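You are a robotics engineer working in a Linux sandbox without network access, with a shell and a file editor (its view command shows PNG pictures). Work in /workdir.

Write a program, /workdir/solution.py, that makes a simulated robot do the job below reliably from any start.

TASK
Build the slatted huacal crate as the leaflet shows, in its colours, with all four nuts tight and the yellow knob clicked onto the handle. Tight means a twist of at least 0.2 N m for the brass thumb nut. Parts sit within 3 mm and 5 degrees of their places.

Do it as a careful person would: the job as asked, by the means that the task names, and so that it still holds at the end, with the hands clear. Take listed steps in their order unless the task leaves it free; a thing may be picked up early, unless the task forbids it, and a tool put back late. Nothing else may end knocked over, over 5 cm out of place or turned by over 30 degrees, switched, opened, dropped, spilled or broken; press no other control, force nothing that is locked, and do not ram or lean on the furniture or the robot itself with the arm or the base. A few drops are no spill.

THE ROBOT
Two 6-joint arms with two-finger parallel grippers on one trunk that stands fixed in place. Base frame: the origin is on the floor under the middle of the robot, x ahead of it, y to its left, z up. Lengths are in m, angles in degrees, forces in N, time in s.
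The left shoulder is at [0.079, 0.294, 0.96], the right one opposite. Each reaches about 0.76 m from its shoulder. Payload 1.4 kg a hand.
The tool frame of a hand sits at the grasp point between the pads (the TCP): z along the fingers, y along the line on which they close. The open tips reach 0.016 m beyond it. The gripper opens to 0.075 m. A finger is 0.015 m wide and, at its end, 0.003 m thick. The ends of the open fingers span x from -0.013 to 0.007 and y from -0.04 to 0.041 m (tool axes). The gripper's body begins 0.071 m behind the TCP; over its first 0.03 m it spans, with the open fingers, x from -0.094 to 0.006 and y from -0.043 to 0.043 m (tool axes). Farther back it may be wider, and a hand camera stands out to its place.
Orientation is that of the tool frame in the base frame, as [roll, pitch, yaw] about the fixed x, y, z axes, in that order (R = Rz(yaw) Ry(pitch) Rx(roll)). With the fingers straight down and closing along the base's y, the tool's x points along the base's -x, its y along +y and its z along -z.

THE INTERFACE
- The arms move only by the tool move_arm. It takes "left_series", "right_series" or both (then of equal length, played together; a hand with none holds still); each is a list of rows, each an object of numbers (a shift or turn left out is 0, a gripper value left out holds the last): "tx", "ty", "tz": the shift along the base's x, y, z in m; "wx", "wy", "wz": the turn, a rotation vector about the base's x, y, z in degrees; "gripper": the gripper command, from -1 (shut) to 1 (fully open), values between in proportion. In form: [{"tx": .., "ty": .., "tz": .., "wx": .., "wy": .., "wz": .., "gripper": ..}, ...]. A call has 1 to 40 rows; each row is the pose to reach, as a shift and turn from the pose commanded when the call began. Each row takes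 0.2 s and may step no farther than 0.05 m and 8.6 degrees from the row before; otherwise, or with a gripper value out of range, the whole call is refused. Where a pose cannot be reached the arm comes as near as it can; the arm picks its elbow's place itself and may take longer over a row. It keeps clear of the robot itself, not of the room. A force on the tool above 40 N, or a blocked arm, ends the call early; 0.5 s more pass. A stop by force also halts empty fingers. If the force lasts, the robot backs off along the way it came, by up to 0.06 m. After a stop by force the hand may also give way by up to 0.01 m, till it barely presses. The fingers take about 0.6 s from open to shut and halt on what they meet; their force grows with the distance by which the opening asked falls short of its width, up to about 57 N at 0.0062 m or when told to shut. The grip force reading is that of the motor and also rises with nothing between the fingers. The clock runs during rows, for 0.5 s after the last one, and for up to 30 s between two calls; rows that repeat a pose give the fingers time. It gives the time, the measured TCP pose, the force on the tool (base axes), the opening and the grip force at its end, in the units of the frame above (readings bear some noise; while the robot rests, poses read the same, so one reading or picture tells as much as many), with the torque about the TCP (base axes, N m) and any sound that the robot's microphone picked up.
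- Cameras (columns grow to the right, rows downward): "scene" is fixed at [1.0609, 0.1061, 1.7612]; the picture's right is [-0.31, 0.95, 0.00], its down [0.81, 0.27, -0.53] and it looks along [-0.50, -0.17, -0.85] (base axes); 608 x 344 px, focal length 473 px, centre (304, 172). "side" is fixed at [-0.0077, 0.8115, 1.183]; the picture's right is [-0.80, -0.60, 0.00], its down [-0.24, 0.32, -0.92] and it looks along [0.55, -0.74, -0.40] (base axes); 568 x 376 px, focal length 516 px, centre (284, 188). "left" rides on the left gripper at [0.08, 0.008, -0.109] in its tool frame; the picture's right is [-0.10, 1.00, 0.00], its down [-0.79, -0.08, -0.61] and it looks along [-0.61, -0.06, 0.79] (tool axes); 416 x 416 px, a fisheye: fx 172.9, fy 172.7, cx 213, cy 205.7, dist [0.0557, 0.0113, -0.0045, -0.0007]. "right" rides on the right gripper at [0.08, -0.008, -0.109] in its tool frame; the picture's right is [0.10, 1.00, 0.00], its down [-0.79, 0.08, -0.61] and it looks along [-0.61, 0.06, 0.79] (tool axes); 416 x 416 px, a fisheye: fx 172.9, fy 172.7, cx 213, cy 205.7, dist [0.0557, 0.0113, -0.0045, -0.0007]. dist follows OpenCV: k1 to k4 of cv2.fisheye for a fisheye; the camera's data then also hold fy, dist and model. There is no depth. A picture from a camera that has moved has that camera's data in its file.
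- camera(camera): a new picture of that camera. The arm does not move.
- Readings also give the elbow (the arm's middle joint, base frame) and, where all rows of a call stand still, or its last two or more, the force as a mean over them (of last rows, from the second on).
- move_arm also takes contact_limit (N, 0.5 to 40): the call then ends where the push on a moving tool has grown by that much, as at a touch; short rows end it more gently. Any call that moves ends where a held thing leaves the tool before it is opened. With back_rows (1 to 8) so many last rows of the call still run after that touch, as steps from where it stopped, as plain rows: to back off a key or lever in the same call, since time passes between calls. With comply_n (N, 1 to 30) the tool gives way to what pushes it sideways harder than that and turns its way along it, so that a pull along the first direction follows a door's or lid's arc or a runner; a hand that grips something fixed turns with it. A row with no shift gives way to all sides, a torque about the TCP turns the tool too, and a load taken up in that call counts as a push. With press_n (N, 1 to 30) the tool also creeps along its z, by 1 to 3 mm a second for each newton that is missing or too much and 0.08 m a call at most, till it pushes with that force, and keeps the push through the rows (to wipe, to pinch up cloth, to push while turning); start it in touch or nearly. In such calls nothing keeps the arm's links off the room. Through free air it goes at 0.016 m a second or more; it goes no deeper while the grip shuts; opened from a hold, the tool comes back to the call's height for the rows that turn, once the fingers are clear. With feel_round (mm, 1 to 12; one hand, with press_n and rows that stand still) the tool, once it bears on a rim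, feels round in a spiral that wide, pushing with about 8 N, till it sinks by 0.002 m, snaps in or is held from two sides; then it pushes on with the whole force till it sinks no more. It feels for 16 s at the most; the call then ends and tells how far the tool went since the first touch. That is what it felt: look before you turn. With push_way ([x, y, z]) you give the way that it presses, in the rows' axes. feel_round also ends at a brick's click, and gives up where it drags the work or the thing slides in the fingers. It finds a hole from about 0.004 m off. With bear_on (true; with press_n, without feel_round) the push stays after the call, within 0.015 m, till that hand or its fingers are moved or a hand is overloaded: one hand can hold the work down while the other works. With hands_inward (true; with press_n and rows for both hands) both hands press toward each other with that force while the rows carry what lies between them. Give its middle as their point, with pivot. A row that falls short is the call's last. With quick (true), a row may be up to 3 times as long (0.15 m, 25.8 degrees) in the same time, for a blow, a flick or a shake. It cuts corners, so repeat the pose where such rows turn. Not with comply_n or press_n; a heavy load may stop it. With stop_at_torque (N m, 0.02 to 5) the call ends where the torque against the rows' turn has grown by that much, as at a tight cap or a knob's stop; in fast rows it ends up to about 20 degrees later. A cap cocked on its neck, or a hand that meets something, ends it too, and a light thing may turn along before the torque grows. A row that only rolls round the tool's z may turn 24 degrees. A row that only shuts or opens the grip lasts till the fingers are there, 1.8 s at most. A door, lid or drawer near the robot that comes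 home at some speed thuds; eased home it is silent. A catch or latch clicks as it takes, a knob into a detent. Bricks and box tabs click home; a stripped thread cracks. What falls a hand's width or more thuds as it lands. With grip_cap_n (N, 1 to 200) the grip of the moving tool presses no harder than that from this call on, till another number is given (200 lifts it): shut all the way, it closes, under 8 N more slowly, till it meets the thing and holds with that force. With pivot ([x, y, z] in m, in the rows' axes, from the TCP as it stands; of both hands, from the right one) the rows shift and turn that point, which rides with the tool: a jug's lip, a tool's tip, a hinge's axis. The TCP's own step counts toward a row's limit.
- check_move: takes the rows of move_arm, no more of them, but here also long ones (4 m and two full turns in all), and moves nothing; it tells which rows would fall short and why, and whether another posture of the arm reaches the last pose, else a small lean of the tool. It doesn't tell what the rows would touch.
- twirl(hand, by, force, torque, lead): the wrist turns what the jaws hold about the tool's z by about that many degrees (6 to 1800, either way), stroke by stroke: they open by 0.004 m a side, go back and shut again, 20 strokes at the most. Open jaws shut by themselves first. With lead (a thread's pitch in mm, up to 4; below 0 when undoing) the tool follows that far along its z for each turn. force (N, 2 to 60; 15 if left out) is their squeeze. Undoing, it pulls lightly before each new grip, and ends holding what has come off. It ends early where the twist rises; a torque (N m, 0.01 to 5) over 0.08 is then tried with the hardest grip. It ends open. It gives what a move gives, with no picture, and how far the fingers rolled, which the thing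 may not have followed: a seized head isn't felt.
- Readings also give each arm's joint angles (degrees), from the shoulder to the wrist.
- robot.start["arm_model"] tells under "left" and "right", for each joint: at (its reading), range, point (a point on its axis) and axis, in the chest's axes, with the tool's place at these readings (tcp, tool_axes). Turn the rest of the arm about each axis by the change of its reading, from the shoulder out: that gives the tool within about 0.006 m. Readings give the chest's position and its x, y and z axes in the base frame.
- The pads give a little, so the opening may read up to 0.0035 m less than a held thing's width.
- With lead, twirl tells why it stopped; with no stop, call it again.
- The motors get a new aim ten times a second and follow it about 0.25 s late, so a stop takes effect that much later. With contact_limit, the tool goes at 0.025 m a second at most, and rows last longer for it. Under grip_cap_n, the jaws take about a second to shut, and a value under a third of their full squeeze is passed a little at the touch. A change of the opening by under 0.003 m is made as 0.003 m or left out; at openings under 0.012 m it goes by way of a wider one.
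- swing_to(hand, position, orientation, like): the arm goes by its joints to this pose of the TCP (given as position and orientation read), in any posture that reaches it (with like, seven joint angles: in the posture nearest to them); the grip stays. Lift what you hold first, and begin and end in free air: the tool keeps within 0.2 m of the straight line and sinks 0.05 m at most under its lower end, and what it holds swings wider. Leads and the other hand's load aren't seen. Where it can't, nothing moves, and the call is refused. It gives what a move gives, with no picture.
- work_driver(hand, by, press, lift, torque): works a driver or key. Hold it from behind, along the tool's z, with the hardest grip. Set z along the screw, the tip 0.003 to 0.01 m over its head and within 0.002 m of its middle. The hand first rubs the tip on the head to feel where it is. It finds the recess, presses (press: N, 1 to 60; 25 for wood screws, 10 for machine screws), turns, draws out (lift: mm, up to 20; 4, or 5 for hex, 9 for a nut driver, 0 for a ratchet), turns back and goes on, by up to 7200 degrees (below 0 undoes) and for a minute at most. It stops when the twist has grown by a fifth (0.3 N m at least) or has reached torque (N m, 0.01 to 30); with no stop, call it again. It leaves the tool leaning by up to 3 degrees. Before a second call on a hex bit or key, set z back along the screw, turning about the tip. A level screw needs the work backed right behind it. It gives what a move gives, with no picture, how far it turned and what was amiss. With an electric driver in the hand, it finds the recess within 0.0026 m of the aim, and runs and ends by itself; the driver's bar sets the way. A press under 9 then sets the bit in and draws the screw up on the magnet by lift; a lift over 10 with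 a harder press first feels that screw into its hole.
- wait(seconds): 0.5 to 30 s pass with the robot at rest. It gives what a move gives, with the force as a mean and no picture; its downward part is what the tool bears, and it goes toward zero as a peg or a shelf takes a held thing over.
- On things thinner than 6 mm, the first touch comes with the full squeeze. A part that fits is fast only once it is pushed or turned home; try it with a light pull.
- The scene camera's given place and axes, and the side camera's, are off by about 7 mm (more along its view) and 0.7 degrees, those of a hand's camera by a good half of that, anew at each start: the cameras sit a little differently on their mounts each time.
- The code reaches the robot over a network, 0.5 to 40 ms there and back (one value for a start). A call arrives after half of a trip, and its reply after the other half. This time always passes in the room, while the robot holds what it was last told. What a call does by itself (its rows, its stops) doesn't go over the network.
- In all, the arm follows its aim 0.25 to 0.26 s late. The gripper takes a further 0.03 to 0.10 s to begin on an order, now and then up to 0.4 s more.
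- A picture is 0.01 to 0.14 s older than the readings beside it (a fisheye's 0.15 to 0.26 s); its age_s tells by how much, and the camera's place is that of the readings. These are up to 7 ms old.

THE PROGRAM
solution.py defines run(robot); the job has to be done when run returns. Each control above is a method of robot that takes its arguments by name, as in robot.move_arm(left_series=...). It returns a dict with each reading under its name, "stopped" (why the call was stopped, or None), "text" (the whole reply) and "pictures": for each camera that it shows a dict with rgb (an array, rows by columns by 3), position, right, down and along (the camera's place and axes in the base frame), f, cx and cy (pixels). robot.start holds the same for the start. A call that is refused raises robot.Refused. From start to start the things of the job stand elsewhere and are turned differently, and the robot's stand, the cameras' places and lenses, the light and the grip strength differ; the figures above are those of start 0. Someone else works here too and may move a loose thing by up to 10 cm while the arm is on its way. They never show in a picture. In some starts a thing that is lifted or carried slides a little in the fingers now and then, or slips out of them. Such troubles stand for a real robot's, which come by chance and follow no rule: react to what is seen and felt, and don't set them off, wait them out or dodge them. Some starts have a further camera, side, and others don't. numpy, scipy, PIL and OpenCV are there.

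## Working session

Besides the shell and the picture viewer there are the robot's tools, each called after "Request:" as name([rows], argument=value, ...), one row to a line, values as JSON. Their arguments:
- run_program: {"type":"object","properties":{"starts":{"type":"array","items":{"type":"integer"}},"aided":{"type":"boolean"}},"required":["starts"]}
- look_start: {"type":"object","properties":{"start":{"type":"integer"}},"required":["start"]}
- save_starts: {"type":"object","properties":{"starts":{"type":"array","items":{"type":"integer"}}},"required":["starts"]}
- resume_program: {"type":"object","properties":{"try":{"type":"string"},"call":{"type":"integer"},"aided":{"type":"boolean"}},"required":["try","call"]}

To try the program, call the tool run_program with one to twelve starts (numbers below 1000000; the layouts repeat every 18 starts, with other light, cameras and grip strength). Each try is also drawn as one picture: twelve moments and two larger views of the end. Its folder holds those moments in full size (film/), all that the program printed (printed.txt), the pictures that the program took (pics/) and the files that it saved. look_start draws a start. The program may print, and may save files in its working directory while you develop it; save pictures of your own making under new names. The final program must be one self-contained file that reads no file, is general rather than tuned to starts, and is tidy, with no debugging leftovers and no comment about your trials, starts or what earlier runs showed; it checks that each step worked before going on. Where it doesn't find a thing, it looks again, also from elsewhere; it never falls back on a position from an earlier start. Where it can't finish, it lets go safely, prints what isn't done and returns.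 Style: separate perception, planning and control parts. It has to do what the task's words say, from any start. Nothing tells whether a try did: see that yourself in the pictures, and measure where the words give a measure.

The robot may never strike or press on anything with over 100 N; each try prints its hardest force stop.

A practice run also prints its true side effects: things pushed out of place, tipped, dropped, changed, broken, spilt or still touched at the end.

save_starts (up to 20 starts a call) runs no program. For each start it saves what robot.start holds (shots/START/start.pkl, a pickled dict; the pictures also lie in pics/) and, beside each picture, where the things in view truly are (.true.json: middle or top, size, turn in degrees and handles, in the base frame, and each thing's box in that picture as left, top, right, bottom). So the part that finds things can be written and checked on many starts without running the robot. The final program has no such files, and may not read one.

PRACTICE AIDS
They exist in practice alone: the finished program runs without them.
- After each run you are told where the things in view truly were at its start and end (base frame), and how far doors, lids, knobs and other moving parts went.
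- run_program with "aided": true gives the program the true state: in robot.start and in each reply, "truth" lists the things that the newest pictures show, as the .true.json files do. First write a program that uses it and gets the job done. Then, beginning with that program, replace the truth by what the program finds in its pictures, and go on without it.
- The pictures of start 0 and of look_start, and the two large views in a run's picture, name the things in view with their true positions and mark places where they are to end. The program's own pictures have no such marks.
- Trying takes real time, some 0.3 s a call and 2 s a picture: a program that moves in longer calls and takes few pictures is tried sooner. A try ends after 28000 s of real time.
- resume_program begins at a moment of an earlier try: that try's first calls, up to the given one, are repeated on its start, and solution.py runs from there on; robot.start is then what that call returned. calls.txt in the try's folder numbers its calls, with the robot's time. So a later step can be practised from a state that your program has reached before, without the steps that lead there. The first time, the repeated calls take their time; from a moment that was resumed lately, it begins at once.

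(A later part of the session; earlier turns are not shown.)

```bash
cd /workdir; sed -n 1,270p src/i_skills.py
```

```text
# --------------------------------------------------------------------------------------
# Control: handling parts
# --------------------------------------------------------------------------------------

PARK = ((0.26, 0.44, 0.97), 25, 8)
SURVEY = (((0.33, 0.45, 0.95), 75, 10), ((0.52, 0.50, 0.93), 15, 35), ((0.55, 0.27, 0.93), 10, 35),
          ((0.48, 0.08, 0.95), -25, 28), ((0.32, 0.08, 0.95), -85, 10), ((0.36, 0.28, 0.93), -50, 5), PARK)
SECOND_SURVEY = (((0.44, 0.40, 0.88), 40, 15), ((0.46, 0.22, 0.95), -10, 15), ((0.30, 0.30, 0.90), 0, 0), ((0.42, 0.56, 0.90), 60, 25))
TIGHT = 0.38
SEARCH = [radius * rot_z(math.radians(angle))[:2, 0] for radius, angles in
          ((0.0, (0,)), (0.0013, (0, 180, 120, 300, 240, 60)), (0.0026, (0, 180, 45, 225, 135, 315))) for angle in angles]


def mirrored(hand, position, heading, lean):
    """A pose that is given for the left hand, for either hand."""
    sign = hand.model.sign
    return hand_pose(np.array(position) * (1, sign, 1), heading * sign, lean)


def has_moved(before, body):
    step = difference(before, body.pose)
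    return norm(step[:3]) > 0.012 or norm(step[3:]) > 0.12


class Worker:
    """Single moves with the hands, each guided and checked by the hand's camera."""

    def __init__(self, hands, scene):
        self.hands, self.scene = hands, scene
        self.away = []

    def other(self, hand):
        return next(h for h in self.hands if h is not hand)

    def room(self, hand):
        return Room(self.scene, [body for body, _ in hand.load])

    def travel(self, hand, goal, opening=None, beside=None):
        """The other hand gets out of the way first, unless the two are to work beside each other."""
        for other in [h for h in self.away if h not in (hand, beside)]:
            self.park(other)
        self.away = [h for h in self.hands if h in (hand, beside)]
        self.go(hand, goal, opening)

    def go(self, hand, goal, opening=None):
        self.come_free(hand)
        if norm(goal[:3, 3] - hand.tool[:3, 3]) > 0.08:
            hand.correct()
        corners = [hand.tool] + plan_route(hand, self.room(hand), goal, max(hand.opening, opening or 0))
        poses = []
        for A, B in zip(corners, corners[1:]):
            if np.abs(A - B).max() > 1e-6:
                poses += [*hand.model.swing(A, B, 0.03 if hand.load else 0.04), B]
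        hand.must_follow(poses or [goal], opening=opening)

    def park(self, hand):
        self.go(hand, mirrored(hand, *PARK))
        self.away = [h for h in self.away if h is not hand]

    def watch(self, hand, body):
        """Look, and give up the step if the body isn't where it was planned for."""
        before = body.pose.copy()
        view = self.scene.look(hand, body)
        if body not in self.scene.bodies or has_moved(before, body):
            raise Setback(f'the {body.kind} part is not where it was')
        return view

    def close_in(self, hand, body, grasp, opening, hover=HOVER, beside=None):
        """Bring the fingers to a tool pose that is given in the body's frame."""
        self.travel(hand, backed(body.pose @ grasp, hover), opening, beside)
        self.watch(hand, body)
        hand.move(backed(body.pose @ grasp, 0.02))
        hand.settle(backed(body.pose @ grasp, 0.02), 0.002, 1)
        self.watch(hand, body)
        hand.settle(backed(body.pose @ grasp, 0.018), 0.0012, 3)
        hand.move(backed(body.pose @ grasp, 0.002), 0.007)
        hand.settle(body.pose @ grasp, 0.0012, 2)

    def withdraw(self, hand, distance=HOVER):
        T = first_in_range(hand.model, [backed(hand.tool, share * distance) for share in (1, 0.7, 0.4)], hand.tool)
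        if T is not None:
            hand.move(T, 0.015)

    def pick(self, hand, body, grasp):
        T, width = GRASPS[body.kind].poses[grasp], GRASPS[body.kind].widths[grasp]
        load = [body] + [b for b in self.scene.of_kind('rod') if body.kind == 'rest' and lies_on(b, body)]
        wide = Room(self.scene, load).fits_hand(np.array([backed(body.pose @ T, d) for d in (0, 0.015, 0.03)]), width + PLAY_WIDE).all()
        log('pick', hand.side, body.kind, body.position.round(3), 'grasp', apply(T, PAD)[0].round(3), np.degrees(np.arccos(-T[2, 2])).round(), wide, 't', hand.reading['time_s'])  # dev
        self.close_in(hand, body, T, width + (PLAY_WIDE if wide else PLAY_NARROW))
        log('    at', (own_step(body.pose @ T, hand.tool)[:3] * 1e3).round(1))  # dev
        hand.grip(0)
        log('    width', hand.opening, width)  # dev
        if not -0.006 < hand.opening - width < 0.003:
            hand.grip(width + PLAY_WIDE)
            self.withdraw(hand)
            self.scene.look(hand, body)
            raise Setback(f'the grasp on the {body.kind} part failed')
        hold = pose(apply(inv(hand.tool), body.position) * (1, 0, 1), (round_hold(T) if body.kind in ROUND else inv(T))[:3, :3])
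        hand.carry([(b, hold @ inv(body.pose) @ b.pose) for b in load])
        hand.grasp = grasp
        hand.move(shifted(hand.tool, 0.016 * UP), 0.006)
        self.withdraw(hand, 0.03)

    def let_go(self, hand, play=PLAY_NARROW):
        hand.carry([])
        hand.grip(hand.opening + play + 0.002)

    def put(self, hand, goal):
        body = hand.load[0][0]
        log('put', hand.side, body.kind, goal[:3, 3].round(3), np.degrees(yaw_of(goal)).round())  # dev
        self.travel(hand, backed(goal @ inv(hand.hold), HOVER))
        self.scene.look(hand)
        T = goal @ inv(hand.hold)
        hand.move(shifted(T, 0.012 * UP), 0.012)
        hand.settle(shifted(T, 0.006 * UP), 0.002, 2)
        hand.move(shifted(T, -0.002 * UP), 0.003, touching=True)
        self.let_go(hand)
        for carried in [body] + [b for b in self.scene.loose if b is not body and lies_on(b, body)]:
            self.scene.lay(carried)
        self.withdraw(hand)
        self.watch(hand, body)

    def pull_floor(self, hand, T, shift, outcome):
        crate = self.scene.crate
        log('pull', hand.side, T[:3, 3].round(3), shift, 'from', state_of(crate.pose), 'to', outcome, 't', hand.reading['time_s'])  # dev
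        self.close_in(hand, crate, inv(crate.pose) @ T, 0.032)
        hand.grip(0, 15)
        if hand.opening > 0.002:
            hand.move(shifted(hand.tool, shift), 0.012)
            crate.pose = pose_of(outcome)
        hand.grip(0.032)
        self.withdraw(hand, 0.06)
        self.scene.look(hand, crate)
        log('    now', state_of(crate.pose))  # dev

    def drag(self, hand, body, T, shift, outcome):
        """Pull a slat over the table with the shut fingertips pressed into one of its holes."""
        log('drag', hand.side, body.kind, T[:3, 3].round(3), shift, 'from', state_of(body.pose), 'to', outcome, 't', hand.reading['time_s'])  # dev
        self.close_in(hand, body, inv(body.pose) @ T, 0.0)
        pressed = shifted(hand.tool, -0.012 * UP)
        hand.must_follow([*line(hand.tool, pressed, 0.004, 1), *line(pressed, shifted(pressed, shift), 0.01, 1)], touching=True)
        body.pose = pose_of(outcome)
        hand.move(shifted(hand.tool, HOVER * UP), 0.015)
        self.scene.look(hand, body)
        log('    now', state_of(body.pose))  # dev

    # ---- slats onto the posts ----

    def fitted(self, body, place):
        self.scene.loose.remove(body)
        self.scene.crate.add(body.kind, place)
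        for hand in self.hands:
            hand.carry([])

    def offsets(self, body, place):
        return lead_offsets(body, self.scene.crate.pose @ place)

    def tool_for(self, hand, place, gap, aside=(0, 0)):
        """The tool's pose that holds its load this far short of a place on the crate. A rod is swung aside, not shifted."""
        kind = hand.load[0][0].kind
        shift = leads(kind)[1] @ (*aside, gap)
        return self.scene.crate.pose @ place @ (swung if kind == 'rod' else pose)(shift) @ inv(hand.hold)

    def line_up(self, hand, place, lift):
        """Bring the load's holes over their posts at this height."""
        for _ in range(5):
            offsets = self.offsets(hand.load[0][0], place) - lift * UP
            log('    over', (offsets * 1e3).round(1).ravel())  # dev
            if norm(offsets[:, :2], axis=1).max() < 0.0008 and np.abs(offsets[:, 2]).max() < 0.004:
                return
            T = self.tool_for(hand, place, lift + 0.004 * (norm(offsets, axis=1).max() > 0.01))
            hand.approach(T)
            self.watch(hand, self.scene.crate)

    def peck(self, hand, place, rim, aside, depth=0.008):
        """Push the load lightly against a rim, and tell how far short of it the load seems to stop."""
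        body, T = hand.load[0][0], self.tool_for(hand, place, rim + 0.005, aside)
        back = unit(T[:3, 3] - self.tool_for(hand, place, rim, aside)[:3, 3])
        gap = self.offsets(body, place)[:, 2].min() - rim
        if gap < 0.002:
            hand.must_follow([shifted(hand.tool, (0.006 - gap) * back)], touching=True)
        if gap < 0.002 or norm(self.offsets(body, place)[:, :2] - aside, axis=1).max() > 0.0008:
            hand.approach(T)
        hand.move(shifted(T, -(0.005 + depth) * back), 0.002, touching=True)
        log('    peck', (np.array(aside) * 1e3).round(1), ((self.offsets(body, place) - rim * UP) * 1e3).round(1).ravel(), hand.force)  # dev
        return self.offsets(body, place)[:, 2].max() - rim

    def lift_off(self, hand, place, rim):
        hand.move(shifted(hand.tool, (rim + 0.006 - self.offsets(hand.load[0][0], place)[:, 2].min()) * UP), 0.006)
        self.scene.look(hand, self.scene.crate)

    def pass_ends(self, hand, place, top):
        """Try the slat here and there till it is on the ends of both posts."""
        for k, aside in enumerate(SEARCH + SEARCH[:7]):
            if k % 3 == 1:
                self.lift_off(hand, place, top)
            if k == 0 or k % 3 == 1:
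                self.line_up(hand, place, top + 0.004)
            if self.peck(hand, place, top, 1.4 * aside, 0.013) < -0.006:
                return
        raise Setback('a slat would not go on the posts')

    def pass_shoulders(self, hand, place, rim):
        """Press the slat on the shoulders below the threads and wobble it till it is past them."""
        body = hand.load[0][0]
        for round_ in range(9):
            if round_ in (3, 6):
                self.lift_off(hand, place, rim)
            T = self.tool_for(hand, place, rim - 0.011)
            hand.must_follow([*wobbling(T, 0.008, round_), *[shifted(T, -0.005 * UP)] * 3], touching=True)
            log('    down', round_, ((self.offsets(body, place)[:, 2] - rim) * 1e3).round(1), np.round(hand.force))  # dev
            if -0.007 < self.offsets(body, place)[:, 2].max() - rim < -0.003:
                hand.move(shifted(T, -0.01 * UP), 0.005, touching=True)
                log('    deeper', ((self.offsets(body, place)[:, 2] - rim) * 1e3).round(1), np.round(hand.force))  # dev
            if self.offsets(body, place)[:, 2].max() - rim < -0.007:
                return
        raise Setback('a slat sticks at the threads')

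    def thread(self, hand, place):
        """Set the held slat on two posts and lead it down to its place."""
        crate, body = self.scene.crate, hand.load[0][0]
        top = POST_TOP - place[2, 3]
        log('thread', hand.side, body.kind, place[:3, 3], 't', hand.reading['time_s'])  # dev
        self.travel(hand, self.tool_for(hand, place, top + 0.022))
        self.watch(hand, crate)
        self.pass_ends(hand, place, top)
        self.pass_shoulders(hand, place, top - THREAD)
        drop, _ = lowest_release(hand.model, self.room(hand), crate.pose @ place, inv(hand.hold), hand.opening + 0.002)
        hand.follow([*line(hand.tool, self.tool_for(hand, place, drop - 0.002), 0.008, 1)], touching=True, contact_limit=15)
        log('    led', drop, (self.offsets(body, place) * 1e3).round(1).ravel())  # dev
        if self.offsets(body, place)[:, 2].max() > drop + 0.007:
            hand.must_follow(wobbling(self.tool_for(hand, place, drop - 0.004), 0.005), touching=True)
            log('    again', drop, (self.offsets(body, place) * 1e3).round(1).ravel())  # dev
        if self.offsets(body, place)[:, 2].max() > drop + 0.007:
            raise Setback('a slat sticks on the posts')
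        self.fitted(body, place)
        self.let_go(hand)
        hand.move(shifted(hand.tool, (top + 0.012 - drop) * UP), 0.02)
        self.scene.look(hand, crate)

    # ---- nuts ----

    def find_post(self, hand, place):
        """A first touch beside the bore tells how low the nut hangs; then try here and there till it sinks."""
        crate, body = self.scene.crate, hand.load[0][0]
        for _ in range(3):
            self.watch(hand, crate)
            self.line_up(hand, place, THREAD + 0.006)
            height = self.peck(hand, place, THREAD, (0, 0.005))
            sight = body.position + NUT_H / 2 * UP - (hand.tool @ hand.mount)[:3, 3]
            hand.carry([(body, inv(hand.tool) @ shifted(body.pose, -np.clip(height, -0.005, 0.007) * sight / sight[2]))])
            hand.move(shifted(hand.tool, 0.008 * UP), 0.004)
            hand.approach(self.tool_for(hand, place, THREAD + 0.006))
            self.watch(hand, crate)
            if any(self.peck(hand, place, THREAD, aside) < -0.0027 for aside in SEARCH):
                return
            hand.move(shifted(hand.tool, 0.012 * UP), 0.004)
        raise Setback('a nut would not go on its post')

    def start_nut(self, hand, seat):
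        """Set the held nut on a post and give it a first turn."""
        body = hand.load[0][0]
        places = plan_stroke(hand.model, self.scene.crate, seat, inv(hand.hold))[3:]
        log('nut', hand.side, seat[:3, 3], len(places), 't', hand.reading['time_s'])  # dev
        self.travel(hand, self.tool_for(hand, places[0], THREAD + 0.018))
        self.find_post(hand, places[0])
        hand.must_follow([self.tool_for(hand, place, THREAD - 0.01) for place in places[::2]], touching=True)
        log('    turned', (self.offsets(body, seat)[0] * 1e3).round(1), hand.force, hand.torque)  # dev
```

```bash
cd /workdir; sed -n 271,500p src/i_skills.py; cat exp/base.py exp/run2.py exp/e13.py exp/e15.py tmp/dr.py
```

```text
        hand.move(shifted(hand.tool, 0.001 * UP), touching=True)
        self.fitted(body, shifted(seat, NUT_TRAVEL * UP))
        self.let_go(hand)
        self.withdraw(hand, 0.025)

    def stroke(self, hand, seat, places, pace, force, torque):
        """Take the nut anew and turn it through these places; the angle turned, and whether the torque stopped it."""
        crate = self.scene.crate
        self.watch(hand, crate)
        hand.settle(crate.pose @ places[0] @ NUT_GRIP, 0.0012, 2)
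        hand.grip(0, force)
        if abs(hand.opening - 2 * NUT_R) > 0.004:
            if hand.opening < 2 * NUT_COLLAR_R:
                crate.take_off(seat, 0.01)
            raise Setback('a nut is not where it should be')
        start, way = hand.tool, [shifted(crate.pose @ place @ NUT_GRIP, -0.001 * UP) for place in places]
        free = hand.follow([T for A, B in zip(way, way[1:]) for T in line(A, B, 1, pace)], touching=True, stop_at_torque=torque)
        turned = (yaw_of(start) - yaw_of(hand.tool) + 0.3) % (2 * math.pi) - 0.3
        log('    stroke', round(math.degrees(turned)), 'w', hand.opening, hand.force, hand.torque, (hand.reading['stopped'] or '')[:60], (state_of(crate.pose) * (1e3, 1e3, 57.3)).round(1), hand.reading['time_s'], hand.reading.get('heard', ''))  # dev
        stiff = 'torque' in (hand.reading['stopped'] or '') or hand.torque[2] > torque + 0.03
        self.let_go(hand)
        return turned, stiff

    def turn_back(self, hand, places):
        """With the fingers open round the nut, go back to the first of its places."""
        way = self.scene.crate.pose @ places @ NUT_GRIP
        now = np.argmin([norm(rotvec(inv(hand.tool) @ T)) for T in way])
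        hand.must_follow([*way[now::-5], way[0], way[0]], quick=True)

    def reach_nut(self, hand, place, beside=None):
        crate = self.scene.crate
        self.close_in(hand, crate, place @ NUT_GRIP, 2 * NUT_R + PLAY_NARROW + 0.002, 0.03, beside)

    def run_down(self, hand, seat):
        """Turn a nut down its thread till it bears."""
        crate, lift = self.scene.crate, NUT_TRAVEL
        log('run down', hand.side, seat[:3, 3])  # dev
        self.reach_nut(hand, shifted(plan_stroke(hand.model, crate, seat, NUT_GRIP)[0], lift * UP))
        for _ in range(24):
            places = pose(lift * UP) @ plan_stroke(hand.model, crate, seat, NUT_GRIP)
            self.turn_back(hand, places)
            turned, stiff = self.stroke(hand, seat, places[::2], 0.15, 20, 0.12)
            lift = max(0.0, lift - PITCH * turned / (2 * math.pi))
            if stiff:
                break
        self.withdraw(hand, 0.025)
        log('    lift', lift)  # dev
        crate.take_off(seat, 0.01)
        crate.add('nut', seat)

    def tighten(self, hand, seat, helper):
        """Tighten a nut that bears, while the other hand holds the crate; True once it has twice withstood the torque."""
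        places = plan_stroke(hand.model, self.scene.crate, seat, NUT_GRIP)
        strokes = [places[max(0, len(places) // 2 + first):][:7] for first in (-9, -4, 2)]
        log('tighten', hand.side, seat[:3, 3])  # dev
        self.reach_nut(hand, strokes[0][0], helper)
        withstood = 0
        for places in strokes * 3:
            if withstood < 2:
                withstood += self.stroke(hand, seat, places, 0.03, 200, TIGHT)[1]
        self.withdraw(hand, 0.03)
        return withstood == 2

    def hold_crate(self, hand, beside=None):
        """Take the nearer lug and bear down on it a little."""
        self.close_in(hand, self.scene.crate, plan_lug_grasp(hand, self.scene), LUG_W + PLAY_WIDE, beside=beside)
        hand.grip(0)
        log('hold', hand.side, hand.opening)  # dev
        hand.move(shifted(hand.tool, -0.008 * UP), 0.004, touching=True)

    def release_crate(self, hand):
        hand.move(shifted(hand.tool, 0.001 * UP), 0.004, touching=True)
        self.let_go(hand, PLAY_WIDE)
        self.withdraw(hand)

    # ---- the handle ----

    def pass_eye(self, hand, seat, rim, aim):
        """Try the rod here and there till it goes well past a lug's face."""
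        for aside in aim + 1.5 * np.array(SEARCH * 2):
            hand.approach(self.tool_for(hand, seat, rim + 0.007, aside))
            self.watch(hand, self.scene.crate)
            if self.peck(hand, seat, rim, aside, 0.012) < -0.005:
                hand.move(self.tool_for(hand, seat, rim - 0.024, aside), 0.004, touching=True)
                log('      pushed', ((self.offsets(hand.load[0][0], seat)[0] - rim * UP) * 1e3).round(1), hand.force)  # dev
                if self.offsets(hand.load[0][0], seat)[0, 2] < rim - 0.015:
                    return
            hand.move(self.tool_for(hand, seat, rim + 0.007, aside), 0.004, touching=True)
        raise Setback('the rod would not go into an eye')

    def push_rod(self, hand, seat, gap, aim, pace):
        hand.move(self.tool_for(hand, seat, gap, aim), pace, touching=True, contact_limit=12)
        self.watch(hand, self.scene.crate)
        log('      at', (self.offsets(hand.load[0][0], seat)[0] * 1e3).round(1), hand.force)  # dev
        if self.offsets(hand.load[0][0], seat)[0, 2] > gap + 0.016:
            raise Setback('the rod sticks in an eye')

    def insert_rod(self, hand, seat):
        """Lead the held rod through both eyes while the other hand holds the crate."""
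        crate, body, helper = self.scene.crate, hand.load[0][0], self.other(hand)
        first, second = ROD_L - HEAD_L, SPIGOT + LUG_T
        log('rod', hand.side, 't', hand.reading['time_s'])  # dev
        self.travel(hand, self.tool_for(hand, seat, first + 0.025))
        self.hold_crate(helper, hand)
        self.scene.look(helper, crate)
        self.watch(hand, crate)
        self.line_up(hand, seat, first + 0.007)
        # The tip sinks as it presses, so it is aimed a little high.
        aim = ((0.0015 * UP - tip_shift(self.watch(hand, crate), body)) @ leads('rod')[1])[:2]
        self.pass_eye(hand, seat, first, aim)
        for gap in (0.14, 0.085, second + 0.014):
            self.push_rod(hand, seat, gap, aim, 0.01)
        self.pass_eye(hand, seat, second, aim)
        self.push_rod(hand, seat, -0.008, aim, 0.004)
        self.fitted(body, seat)
        self.let_go(hand)
        self.release_crate(helper)
        self.withdraw(hand)

    def find_tip(self, hand, seat):
        """Try the knob here and there till it goes onto the rod's tip; the pictures tell, for the crate may give way instead."""
        self.line_up(hand, seat, SPIGOT + 0.006)
        for aside in SEARCH * 2:
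            self.peck(hand, seat, SPIGOT, 1.3 * aside, 0.012)
            self.watch(hand, self.scene.crate)
            log('      seen', ((self.offsets(hand.load[0][0], seat)[0] - SPIGOT * UP) * 1e3).round(1))  # dev
            if self.offsets(hand.load[0][0], seat)[0, 2] < SPIGOT - 0.003:
                return
        raise Setback("the knob would not go onto the rod's tip")

    def click_on(self, hand, rod_seat):
        """Push the held knob on the rod's tip while the other hand pushes against it at the rod's head."""
        crate, body, seat, helper = self.scene.crate, hand.load[0][0], rod_seat @ KNOB_SEAT, self.other(hand)
        log('knob', hand.side, 't', hand.reading['time_s'])  # dev
        self.travel(hand, self.tool_for(hand, seat, SPIGOT + 0.025))
        self.close_in(helper, crate, rod_seat @ GRASPS['rod'].poses[-1], 2 * HEAD_R + PLAY_WIDE, beside=hand)
        helper.grip(0)
        log('    head', helper.opening)  # dev
        if abs(helper.opening - 2 * HEAD_R) > 0.005:
            raise Setback("the rod's head is not where it should be")
        along = (crate.pose @ rod_seat)[:3, 0]
        helper.move(shifted(helper.tool, 0.008 * along), 0.003, touching=True)
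        self.scene.look(hand, crate)
        self.find_tip(hand, seat)
        if not press_together(hand, helper, along):
            raise Setback('the knob did not click')
        self.fitted(body, seat)
        for step in (self.let_go, self.withdraw):
            step(hand)
            step(helper)

    def move_crate(self, hand, grasp, goal):
        """Slide the finished crate over the table by its handle."""
        crate = self.scene.crate
        log('crate', hand.side, state_of(goal))  # dev
        self.close_in(hand, crate, grasp, 2 * ROD_R + PLAY_WIDE)
        hand.grip(0)
        if abs(hand.opening - 2 * ROD_R) > 0.005:
            raise Setback('the grasp on the handle failed')
        hand.must_follow([shifted(T, 0.003 * UP) for T in line(hand.tool, goal @ grasp, 0.012, 0.05)], touching=True)
        hand.move(shifted(hand.tool, -0.002 * UP), touching=True)
        crate.pose = pose_of(state_of(hand.tool @ inv(grasp)))
        self.let_go(hand, PLAY_WIDE)
        self.withdraw(hand)
        self.scene.look(hand, crate)

    # ---- after a setback ----

    def come_free(self, hand):
        """Let go of whatever a hand holds fast, or draw its load back out of the crate."""
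        if hand.shut and not hand.load:
            self.let_go(hand, PLAY_WIDE)
            self.withdraw(hand)
        elif hand.load:
            body, crate = hand.load[0][0], Room(self.scene, self.scene.loose)
            back, points = body.pose[:3, :3] @ leads(body.kind)[1][:, 2], outline_points(body.shape)
            clear = [d for d in np.arange(0, 0.27, 0.01) if crate.clear(shifted(body.pose, d * back + 0.003 * UP), points, 0)]
            if clear and clear[0] > 0:
                log('  draw back', clear[0])  # dev
                hand.move(shifted(hand.tool, (clear[0] + 0.008) * back), 0.006, touching=True)

    def back_off(self, hand):
        """Get a hand and its load out of whatever they were at."""
        if hand.load and hand.opening < 0.006:
            log('  lost', hand.load[0][0].kind)  # dev
            self.scene.loose = [b for b in self.scene.loose if b not in dict(hand.load)]
            hand.carry([])
        if hand.shut:
            self.come_free(hand)
        elif hand in self.away:
            self.withdraw(hand)

    def look_round(self, wanted):
        """Look over the table from one place after another till a part of this kind turns up."""
        for spec, hand in itertools.product(SURVEY + SECOND_SURVEY, self.hands):
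            if wanted in self.scene.missing() and not hand.load:
                with contextlib.suppress(Setback):
                    self.go(hand, mirrored(hand, *spec))
                    self.scene.look(hand)


def press_together(hand, helper, along):
    """Push the hands toward each other, harder and harder, while both stay where they are; True at a snap."""
    pair, ways = (hand, helper), (-along, along)
    starts, aims = [h.tool for h in pair], [h.aim for h in pair]
    pushes, snapped = [np.zeros(6), np.zeros(6)], False
    for _ in range(14):
        errors = [difference(h.tool, T) for h, T in zip(pair, starts)]
        closed = (errors[0] - errors[1])[:3] @ along
        errors[0][:3] -= closed * along
        for h, push, error, way in zip(pair, pushes, errors, ways):
            push += 0.8 * error + np.r_[0.007 * way + 0.0007 * h.force[2] * UP, 0, 0, 0]
        reading = move_together(pair, [displaced(T, push) for T, push in zip(aims, pushes)])
        log('    press %.1f' % (closed * 1e3), hand.force, helper.force, (errors[0][:3] * 1e3).round(1), (errors[1][:3] * 1e3).round(1), (reading['stopped'] or '')[:70], reading.get('heard'))  # dev
        snapped = heard(reading, 'snap') or heard(reading, 'click')
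        if snapped or not ran_through(reading) or norm(hand.force) > 35:
            break
    move_together(pair, aims)
    log('    eased %.1f' % (1e3 * (difference(hand.tool, starts[0]) - difference(helper.tool, starts[1]))[:3] @ along), hand.force, helper.force)  # dev
    return snapped


def wobbling(T, size, round_=0):
    """Poses that cross over a pose to and fro and twist a little, in a way that changes from round to round."""
    phases = (np.arange(1, 17) + 16 * round_) * math.pi / 4
    return [displaced(T, size * np.r_[math.sin(a) * rot_z(0.18 * a)[:, 0], 0, 0, 4.4 * math.sin(0.69 * a)]) for a in phases] + [T]

import pickle, time, os
np.set_printoptions(precision=4, suppress=True, linewidth=170)
class Rec:
    """development recorder"""
    def __init__(self, robot):
        self._r=robot; self.start=robot.start; self.Refused=robot.Refused; self.n=0
        self.f=open('log.pkl','wb'); self._put('start',{},robot.start)
    def _put(self,name,kw,r):
        r=dict(r); r['pictures']={c:dict({k:v for k,v in p.items() if k!='rgb'},png=cv2.imencode('.png',p['rgb'])[1]) for c,p in r.get('pictures',{}).items()}
        pickle.dump((self.n,name,kw,r),self.f); self.f.flush()
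    def __getattr__(self,name):
        fn=getattr(self._r,name)
        def call(**kw):
            r=fn(**kw); self.n+=1; self._put(name,kw,r); return r
        return call

_logf=open('dev.txt','w')
def log(*a): print(*a,file=_logf); _logf.flush()

import traceback, glob
exec_src=None
def dump_state(job, robot):
    sc = job.scene; B = sc.bodies
    d = dict(hands=[dict(errors=h.model.errors, drift=h.model.drift, lag=h.lag, mount=h.mount, aim=h.aim, reading={k: v for k, v in h.reading.items() if k != 'pictures'},
                         grasp=h.grasp, shut=h.shut, load=[(B.index(b), T) for b, T in h.load]) for h in job.hands],
             bodies=[(b.kind, b.pose) for b in B], parts=sc.crate.parts, table=np.packbits(sc.table), clutter=np.packbits(sc.clutter),
             away=[h.side for h in job.worker.away],
             extra={k: v for k, v in vars(job).items() if k not in ('hands', 'scene', 'worker')})
    pickle.dump(d, open('state_%d.pkl' % robot.n, 'wb'))
def load_state(robot, path):
    d = pickle.load(open(path, 'rb')); hands = []
    un = lambda a: np.unpackbits(a).reshape(MAP_SIZE) > 0
    sc = Scene([Body(k, T) for k, T in d['bodies']], un(d['table']), un(d['clutter']))
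    for k, T in d['parts']: sc.crate.add(k, T)
    for side, s in zip(('left', 'right'), d['hands']):
        h = Hand.__new__(Hand); h.robot, h.side, h.model = robot, side, ArmModel(side)
        h.model.set_errors(s['errors']); h.model.drift = s['drift']; h.lag, h.mount, h.aim, h.reading = s['lag'], s['mount'], s['aim'], s['reading']
        h.load = [(sc.bodies[i], T) for i, T in s['load']]; h.grasp = s.get('grasp'); h.shut = s.get('shut', bool(h.load)); hands.append(h)
    job = Job(hands, sc); job.worker.away = [h for h in hands if h.side in d['away']]
    vars(job).update(d['extra'])
    return job
_run, _step = run, Job.step
def step(job):
    robot = job.hands[0].robot
    dump_state(job, robot); log('== step call', robot.n, 'cpu', round(time.process_time()), 't', max(h.reading['time_s'] for h in job.hands))
    Job.last = job
    if robot.n > MAXCALLS: return False
    return _step(job)
Job.step = step
def run(robot):
    robot = Rec(robot)
    try:
        if robot.start['time_s'] > 1:
            robot.n = RESUME[1]; job = load_state(robot, '/workdir/runs/%s/state_%d.pkl' % RESUME)
            job.work(robot.Refused); job.finish(robot.Refused); print('left:', [name for name, _ in job.tasks()][:1])
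        else:
            _run(robot)
    except Exception:
        log(traceback.format_exc()); print(traceback.format_exc()[-400:])
    job = Job.last; dump_state(job, robot); log('== end call', robot.n); print('calls', robot.n)
    robot.camera(camera='scene')
MOST_SETBACKS=4; MAXCALLS=2300; RESUME=None
MOST_SETBACKS=4; MAXCALLS=100000; RESUME=None
def _drop(job, body, rng, reserved):
    sc, W = job.scene, job.worker
    costs = {h: pick_costs(h, sc, body) for h in job.hands}
    hand = min(costs, key=lambda h: costs[h].min())
    if not np.isfinite(costs[hand].min()): return None
    W.pick(hand, body, int(costs[hand].argmin()))
    taken = (height_map([b for b in sc.bodies if b is not body]) > 0) | sc.clutter | ~sc.table | reserved
    far = cv2.distanceTransform((~taken).astype(np.uint8), cv2.DIST_L2, 3) * MAP_CELL
    x, y = np.mgrid[0.3:0.56:0.01, -0.6:0.6:0.01].reshape(2, -1); P = np.column_stack([x, y, x * 0 + TABLE_Z])
    d = np.array([hand.model.distance(p) for p in P])
    p = P[np.argmax(np.minimum(far[cells(P)], 0.12) - 1.0 * np.maximum(0, np.abs(d - 0.36) - 0.1))]
    lean0 = math.degrees(math.acos(-hand.tool[2, 2]))
    tilt = rng.choice([0, 20, 35, 45]) * (1 if lean0 < 25 else -1)
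    T = hand_pose((0, 0, 0), math.degrees(hand.model.bearing(p)), lean0 + (tilt if body.kind in ROUND + ('blue',) else 0))
    if body.kind not in ROUND: T = pose(rotation=rot(rot_z(hand.model.bearing(p))[:, 0] * math.radians(rng.choice([0, 25, 40])))) @ T
    T = shifted(T, p + UP * rng.uniform(0.07, 0.12) - (T @ hand.hold)[:3, 3])
    W.travel(hand, T)
    hand.carry([]); sc.loose.remove(body); hand.grip(0.06); hand.grip(0.04)
    log('dropped', body.kind, p, tilt)
    return hand, p
def work(job, refusal):
    sc, W = job.scene, job.worker; robot = job.hands[0].robot; Job.last = job
    rng = np.random.default_rng(int(abs(robot.start['left_position'][0]) * 1e5)); out = []
    reserved = np.zeros(MAP_SIZE, bool)
    todo = sc.of_kind('knob') + sc.of_kind('nut')[:2] + sc.of_kind('blue') + sc.of_kind('nut')[2:3] + sorted(sc.of_kind('short'), key=lambda b: b.position[0])[:1] + sorted(sc.of_kind('red') + sc.of_kind('white'), key=lambda b: b.position[0])[:1]
    for body in todo:
        try:
            if body not in sc.loose: continue
            known = list(sc.bodies)
            r = _drop(job, body, rng, reserved)
            if r is None: continue
            hand, p = r; b = math.degrees(hand.model.bearing(p))
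            def shoot(T, tag):
                W.go(hand, T, 0.04); v = sc.look(hand)
                out.append(dict(kind=body.kind, tag=tag, n=robot.n, pose=v.pose, tool=hand.tool, opening=hand.opening, p=p, side=hand.side, known=[(k.kind, k.pose) for k in known if k is not body]))
                pickle.dump(out, open('drops.pkl', 'wb')); return v
            v = shoot(hand_pose(p + 0.15 * UP, b, 5), 'far')
            S = [T for T in sightings(v, body.kind, 0.35, 0.3) if not any(overlap(Body(body.kind, T), k) for k in known if k is not body) and not reserved[cells(T[:3, 3])]]
            if S:
                q = min(S, key=lambda T: norm(T[:3, 3] - p))[:3, 3]; log('  at', q, q - p); b = math.degrees(hand.model.bearing(q)); h = 0.085 if body.kind == 'blue' else 0.055
                for turn, lean in ((0, 18), (60, 10)):
                    shoot(hand_pose(q + h * UP, b + turn, lean), 'near'); out[-1]['p'] = q
                pickle.dump(out, open('drops.pkl', 'wb')); p = q
            reserved |= area_of([(p[0], p[1], 0)], rim(0.01, 0.01), 0.02 if body.kind in ROUND else 0.05)
        except (Setback, refusal) as s:
            log('SETBACK', s)
            for hand in job.hands:
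                with contextlib.suppress(Setback, refusal):
                    W.back_off(hand)
                    if hand.load: job.put_down(hand)
Job.work = work
exec(open('/workdir/tmp/dev.py').read())
def drops():
    if os.path.exists('/workdir/tmp/drops_all.pkl'): return pickle.load(open('/workdir/tmp/drops_all.pkl','rb'))
    out=[]
    for d in sorted(glob.glob('/workdir/runs/028_start*'),key=lambda d:int(d.split('start')[-1])):
        L={e[0]:e for e in load(os.path.basename(d))}; k=-1
        for e in pickle.load(open(d+'/drops.pkl','rb')):
            k+=e['tag']=='far'; e['id']='%s.%d'%(d.split('start')[-1],k); e['pic']={a:b for a,b in L[e['n']][3]['pictures'][e['side']].items() if a!='png'}; out.append(e)
    pickle.dump(out,open('/workdir/tmp/drops_all.pkl','wb')); return out
def vw(e):
    v=View(e['pic']); v.pose=e['pose'].copy(); hide_gripper(v,e['tool'],e['opening']); return v
def crop(e,v,r,s):
    u=np.rint(v.pixels(e['p']+0.008*UP)).astype(int); im=np.pad(np.clip(v.rgb,0,255).astype(np.uint8),((r,r),(r,r),(0,0)))[u[1]:u[1]+2*r,u[0]:u[0]+2*r,::-1]
    im=cv2.resize(im,None,fx=s,fy=s,interpolation=cv2.INTER_CUBIC); cv2.putText(im,e['id'],(2,11),0,.4,(0,255,255),1); return im,u-r
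if __name__=='__main__':
    D=drops(); seen=set(); ims=[]
    for kind in('nut','knob'):
      for e in D:
        if e['kind']==kind and e['tag']=='near' and e['id'] not in seen: seen.add(e['id']); ims.append(crop(e,vw(e),26,2.6)[0])
    print(len(ims),sum(e['tag']=='far' and e['kind'] in ROUND for e in D)); mont(ims,'/workdir/tmp/a.png',9,1)
```

```bash
cd /workdir; grep -n -B8 -A6 "  lost" runs/0[12]*/dev.txt | cut -c1-220 | head -120; cat tmp/dev.py
```

```text
runs/023_start12/dev.txt-833-      seen [-6.7 -3.4 -8.5]
runs/023_start12/dev.txt-834-    look 1497 [-0.   0.5 -0. ] 0.14  *flo2/28
runs/023_start12/dev.txt-835-      load 12/32 12/32 [-0.1  0.1 -2. ] [-0.  -0.7 -0.1]
runs/023_start12/dev.txt-836-      at [-40.1  -4.3 197.6] [  1.5 -11.4   1.4]
runs/023_start12/dev.txt-837-    look 1499 [-0.  -1.8  0.4] 0.42  *flo5/21
runs/023_start12/dev.txt-838-      load 23/34 23/34 [-0.1  0.3 -2.5] [-0.  -0.9 -0.1]
runs/023_start12/dev.txt-839-      at [-71.3 -14.3 189.3] [  0.5 -18.2   1.8]
runs/023_start12/dev.txt-840-SETBACK 1500 the right arm was stopped: stopped in row 17 (right hand): the held thing left the tool; the commanded pose is now the measured one
runs/023_start12/dev.txt:841:  lost rod
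runs/023_start12/dev.txt-842-== step 38 call 1504 cpu 93 t 2270.4
runs/023_start12/dev.txt-843-    look 1507 [0. 0. 0.] 0.0  flo0/0
runs/023_start12/dev.txt-844-    look 1510 [0. 0. 0.] 0.0 
runs/023_start12/dev.txt-845-    look 1512 [0. 0. 0.] 0.0 
runs/023_start12/dev.txt-846-    look 1514 [-0.  0.  0.] 0.0 
runs/023_start12/dev.txt-847-    look 1516 [0. 0. 0.] 0.0  flo0/0
--
runs/023_start12/dev.txt-1102-    look 1850 [ 1.  -0.6 -2.6] 0.35  *flo4/11
runs/023_start12/dev.txt-1103-      load 38/58 38/58 [-0.1 -0.4 -0.6] [ 0.  -0.1 -0.1]
runs/023_start12/dev.txt-1104-      at [-48.6 -11.1 193.9] [  0.  -18.    5.9]
runs/023_start12/dev.txt-1105-    look 1852 [-0.  -0.2  0. ] 0.06  *flo3/10
runs/023_start12/dev.txt-1106-      load 17/51 26/39 [ -8.9  -0.1 -21.9] [-0.  12.1 -0.2]
runs/023_start12/dev.txt-1107-      at [-87.3  -3.4 213.5] [  2.7 -19.6  12.9]
runs/023_start12/dev.txt-1108-    over [-87.3  -3.4 181.5]
runs/023_start12/dev.txt-1109-SETBACK 1853 the right arm was stopped: stopped in row 4 (right hand): the held thing left the tool; the commanded pose is now the measured one
runs/023_start12/dev.txt:1110:  lost rod
runs/023_start12/dev.txt-1111-== step 42 call 1857 cpu 128 t 2765.6
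runs/023_start12/dev.txt-1112-    look 1860 [0. 0. 0.] 0.0  flo0/0
runs/023_start12/dev.txt-1113-    look 1863 [ 0. -0. -0.] 0.0 
runs/023_start12/dev.txt-1114-    look 1865 [0. 0. 0.] 0.0  flo0/0
runs/023_start12/dev.txt-1115-    look 1867 [-0. -0.  0.] 0.0 
runs/023_start12/dev.txt-1116-    look 1869 [0. 0. 0.] 0.0  flo0/0
--
runs/023_start16/dev.txt-377-== step 18 call 556 cpu 36 t 777.4
runs/023_start16/dev.txt-378-pick left white [0.522 0.061 0.74 ] grasp -0.005 18.0 True t 777.4
runs/023_start16/dev.txt-379-    look 558 [-0.   0.5 -0.4] 0.05  flo276/635 *whi130/136
runs/023_start16/dev.txt-380-    look 561 [ 0.1 -0.7 -0.1] 0.2  flo240/528 *whi130/136
runs/023_start16/dev.txt-381-    at [ 0.6 -0.1  1. ]
runs/023_start16/dev.txt-382-    width 0.0211 0.022
runs/023_start16/dev.txt-383-thread left white [ 0.    -0.062  0.057] t 789.5
runs/023_start16/dev.txt-384-SETBACK 570 the left arm was stopped: stopped in row 4 (left hand): the held thing left the tool; the commanded pose is now the measured one
runs/023_start16/dev.txt:385:  lost white
runs/023_start16/dev.txt-386-== step 19 call 572 cpu 36 t 792.7
runs/023_start16/dev.txt-387-    look 575 [-0.5  0.5 -0.4] 0.3  flo0/0 nut11/49
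runs/023_start16/dev.txt-388-    look 577 [ 0.2  0.9 -0.7] 0.06 
runs/023_start16/dev.txt-389-    look 579 [ 0.3  0.5 -1.7] 0.42 
runs/023_start16/dev.txt-390-    look 581 [-1.1 -0.8 -1.1] 0.37 
runs/023_start16/dev.txt-391-    look 583 [-0.8  0.3 -0. ] 0.31  flo0/0
--
runs/027_start47/dev.txt-330-== step call 534 cpu 70 t 783.3
runs/027_start47/dev.txt-331-pick right short [ 0.683 -0.122  0.74 ] grasp -0.028 39.0 True t 783.3
runs/027_start47/dev.txt-332-    look 536 [ 0.  -0.2  0.3] 0.02  flo0/0 *sho110/110
runs/027_start47/dev.txt-333-    look 538 [ 0.3 -0.3 -0. ] 0.05  flo0/0 *sho93/94
runs/027_start47/dev.txt-334-    at [ 0.3 -0.2  0.5]
runs/027_start47/dev.txt-335-    width 0.0211 0.022
runs/027_start47/dev.txt-336-thread right short [-0.095  0.     0.072] t 798.6
runs/027_start47/dev.txt-337-SETBACK 548 the right arm was stopped: stopped in row 5 (right hand): the held thing left the tool; the commanded pose is now the measured one
runs/027_start47/dev.txt:338:  lost short
runs/027_start47/dev.txt-339-== step call 550 cpu 71 t 802.4
runs/027_start47/dev.txt-340-    look 552 [0.1 0.8 0.2] 0.05  flo0/0
runs/027_start47/dev.txt-341-    look 554 [0.5 1.8 0.3] 0.1 
runs/027_start47/dev.txt-342-    look 556 [ 0.7 -0.7 -0.4] 0.08 
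runs/027_start47/dev.txt-343-    look 558 [0. 0. 0.] 0.0 
runs/027_start47/dev.txt-344-    look 560 [-1.2 -0.3 -0.3] 0.15  flo0/0
--
runs/027_start47/dev.txt-488-== step call 752 cpu 87 t 1091.0
runs/027_start47/dev.txt-489-pick left nut [0.379 0.399 0.74 ] grasp 0.0 18.0 True t 969.8
runs/027_start47/dev.txt-490-    look 756 [ 0.5 -0.1  0.6] 0.05  flo112/261 *nut31/55
runs/027_start47/dev.txt-491-    look 758 [ 0.  -0.1  0.1] 0.03  flo95/205 *nut26/54
runs/027_start47/dev.txt-492-    at [ 0.3 -0.5  0.1]
runs/027_start47/dev.txt-493-    width 0.0251 0.026
runs/027_start47/dev.txt-494-nut left [0.095 0.062 0.114] 53 t 1110.5
runs/027_start47/dev.txt-495-SETBACK 768 the left arm was stopped: stopped in row 13 (left hand): the held thing left the tool; the commanded pose is now the measured one
runs/027_start47/dev.txt:496:  lost nut
runs/027_start47/dev.txt-497-== step call 770 cpu 88 t 1115.8
runs/027_start47/dev.txt-498-pick left nut [0.413 0.308 0.74 ] grasp 0.0 18.0 True t 1115.8
runs/027_start47/dev.txt-499-    look 772 [ 0.  -0.4 -0.2] 0.02  flo109/298 *nut23/54
runs/027_start47/dev.txt-500-    look 774 [-0.1 -0.2  0.2] 0.02  flo104/260 *nut24/54
runs/027_start47/dev.txt-501-    at [-1.4  0.7 -0.6]
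runs/027_start47/dev.txt-502-    width 0.0257 0.026
--
runs/028_start16/dev.txt-9-    look 48 [-0.2  0.8 -0.9] 0.08 
runs/028_start16/dev.txt-10-    look 50 [-1.1 -0.3 -0.9] 0.14 
runs/028_start16/dev.txt-11-pick left nut [0.357 0.05  0.74 ] grasp 0.0 0.0 True t 74.6
runs/028_start16/dev.txt-12-    look 54 [ 1.2 -0.8 -0.9] 0.14  flo137/186 *nut47/53
runs/028_start16/dev.txt-13-    look 56 [ 0.3 -0.9 -0.4] 0.15  flo105/140 rod29/66 *nut34/54
runs/028_start16/dev.txt-14-    at [-0.6  0.1  0.1]
runs/028_start16/dev.txt-15-    width 0.024 0.026
runs/028_start16/dev.txt-16-SETBACK the left arm was stopped: stopped in row 12 (left hand): the held thing left the tool; the commanded pose is now the measured one
runs/028_start16/dev.txt:17:  lost nut
runs/028_start16/dev.txt-18-pick left nut [0.375 0.416 0.74 ] grasp 0.0 0.0 True t 102.4
runs/028_start16/dev.txt-19-    look 70 [0.7 1.7 0.8] 0.13  *nut50/53
runs/028_start16/dev.txt-20-      found nut [0.3785 0.5786 0.74  ]
runs/028_start16/dev.txt-21-    look 72 [ 1.7 -0.3 -0.2] 0.11  *nut46/54
runs/028_start16/dev.txt-22-    at [ 0.9 -0.   1. ]
runs/028_start16/dev.txt-23-    width 0.024 0.026
--
runs/028_start7/dev.txt-43-    look 117 [ 1.  -0.5 -0.6] 0.18 
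runs/028_start7/dev.txt-44-    look 119 [-0.5 -1.  -1.4] 0.14 
runs/028_start7/dev.txt-45-pick right blue [ 0.346 -0.513  0.74 ] grasp 0.0 18.0 True t 159.3
runs/028_start7/dev.txt-46-    look 121 [ 0.5  0.6 -0.1] 0.19  *blu83/110 kno10/40
runs/028_start7/dev.txt-47-    look 124 [-0.6 -0.3  0.7] 0.12  *blu86/114
runs/028_start7/dev.txt-48-    at [ 1.4  0.1 -0. ]
runs/028_start7/dev.txt-49-    width 0.0135 0.014
runs/028_start7/dev.txt-50-SETBACK the right arm was stopped: stopped in row 3 (right hand): the held thing left the tool; the commanded pose is now the measured one
runs/028_start7/dev.txt:51:  lost blue
runs/028_start7/dev.txt-52-pick left nut [0.554 0.387 0.74 ] grasp 0.0 0.0 True t 130.0
runs/028_start7/dev.txt-53-    look 139 [ 1.2 -0.9 -0.7] 0.25  *nut49/54
runs/028_start7/dev.txt-54-    look 142 [-0.   0.2  0.2] 0.22  *nut46/54
runs/028_start7/dev.txt-55-    at [-0.3  0.3 -0.1]
runs/028_start7/dev.txt-56-    width 0.024 0.026
runs/028_start7/dev.txt-57-dropped nut [0.46 0.37 0.74] 0
import pickle, glob, json, sys, time, os
os.environ.setdefault('OPENBLAS_NUM_THREADS','1')
for f in sorted(glob.glob('/workdir/src/[a-z]_*.py')): exec(compile(open(f).read(),f,'exec'))
sys.path.insert(0,'/workdir/tmp'); from mont import mont
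np.set_printoptions(precision=3,suppress=True,linewidth=170)
def load(run):
    out=[]; f=open(f'/workdir/runs/{run}/log.pkl','rb')
    while True:
        try: out.append(pickle.load(f))
        except EOFError: break
    files=sorted(glob.glob(f'/workdir/runs/{run}/pics/*.png')); cams={}
    for p in files: cams.setdefault(p.split('_')[-1][:-4],[]).append(p)
    last=None
    for e in out:
        n,name,kw,r=e[:4]
        if 'left_position' in r: last=r
        r['last']=last
        for c,p in r.get('pictures',{}).items():
            if 'png' in p: p['rgb']=cv2.imdecode(p['png'],1)
            else: p['file']=cams[c].pop(0); p['rgb']=cv2.imread(p['file'])[...,::-1]
    return out
def rp(r,side): return pose(r[side+'_position'],Rotation.from_euler('xyz',r[side+'_orientation'],degrees=True).as_matrix())
def truth_bodies(s):
    th={}
    for f in glob.glob(f'/workdir/shots/{s%18}/pics/*.true.json'):
        for t in json.load(open(f))['things']: th[(t['name'],tuple(t['centre']))]=t
    out=[]
    for t in th.values():
        k={'huacal':'floor','wooden':'rod'}.get(t['name'].split()[0],t['name'].split()[0]); yaw=t['yaw']-(90 if k=='rod' else 0)
        out.append(Body(k,pose([*t['centre'][:2],TABLE_Z],rot_z(np.radians(yaw)))))
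    return out
def draw(view,E,s=3,box=None):
    im=cv2.resize(np.clip(view.rgb[...,::-1],0,255).astype(np.uint8),None,fx=s,fy=s,interpolation=cv2.INTER_CUBIC)
    if E is not None and len(E.owner):
        uv=view.pixels(E.points()); m=np.abs(E.equations()[0]) if hasattr(E,'found') else np.zeros(len(uv))
        for i,p in enumerate(uv):
            ok=(E.found[i] and m[i]<1) if hasattr(E,'found') else True
            cv2.circle(im,tuple(np.rint(((p+.5)*s-.5)*4).astype(int)),4,(255,0,255) if ok else (0,255,255),-1,cv2.LINE_AA,2)
    if box is not None: im=im[int(box[1]*s):int(box[3]*s),int(box[0]*s):int(box[2]*s)]
    return im
def crude_mask(v):
    dark=(v.rgb.max(2)<75)&(np.ptp(v.rgb,axis=2)<22); dark[:172]=0; dark[:, :90]=0; dark[:,345:]=0
    dark=cv2.morphologyEx(dark.astype(np.uint8),cv2.MORPH_OPEN,np.ones((3,3))); dark[272:,90:345]=1
    v.usable[cv2.dilate(dark,np.ones((5,5)))>0]=0
def log(*a): print(*a)
class _R:
    n=0; start={'time_s':0}
def state(run,n):
    exec(open('/workdir/exp/run2.py').read().split('_run, _step')[0],globals())
    return load_state(_R(),f'/workdir/runs/{run}/state_{n}.pkl')
def view_at(L,n,hand):
    e=[e for e in L if e[0]==n][0]; hand.reading=e[3]['last']
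    v=View(e[3]['pictures'][hand.side]); v.pose=hand.tool@hand.mount; hide_gripper(v,hand.tool,hand.opening); return v
def wire(im,v,body,s,box,col):
    p,_,_=edge_points(body,v.pose[:3,3])
    for u in v.pixels(apply(body.pose,p)): cv2.circle(im,tuple(np.rint(((u-box[:2]+.5)*s-.5)*4).astype(int)),5,col,-1,cv2.LINE_AA,2)
```

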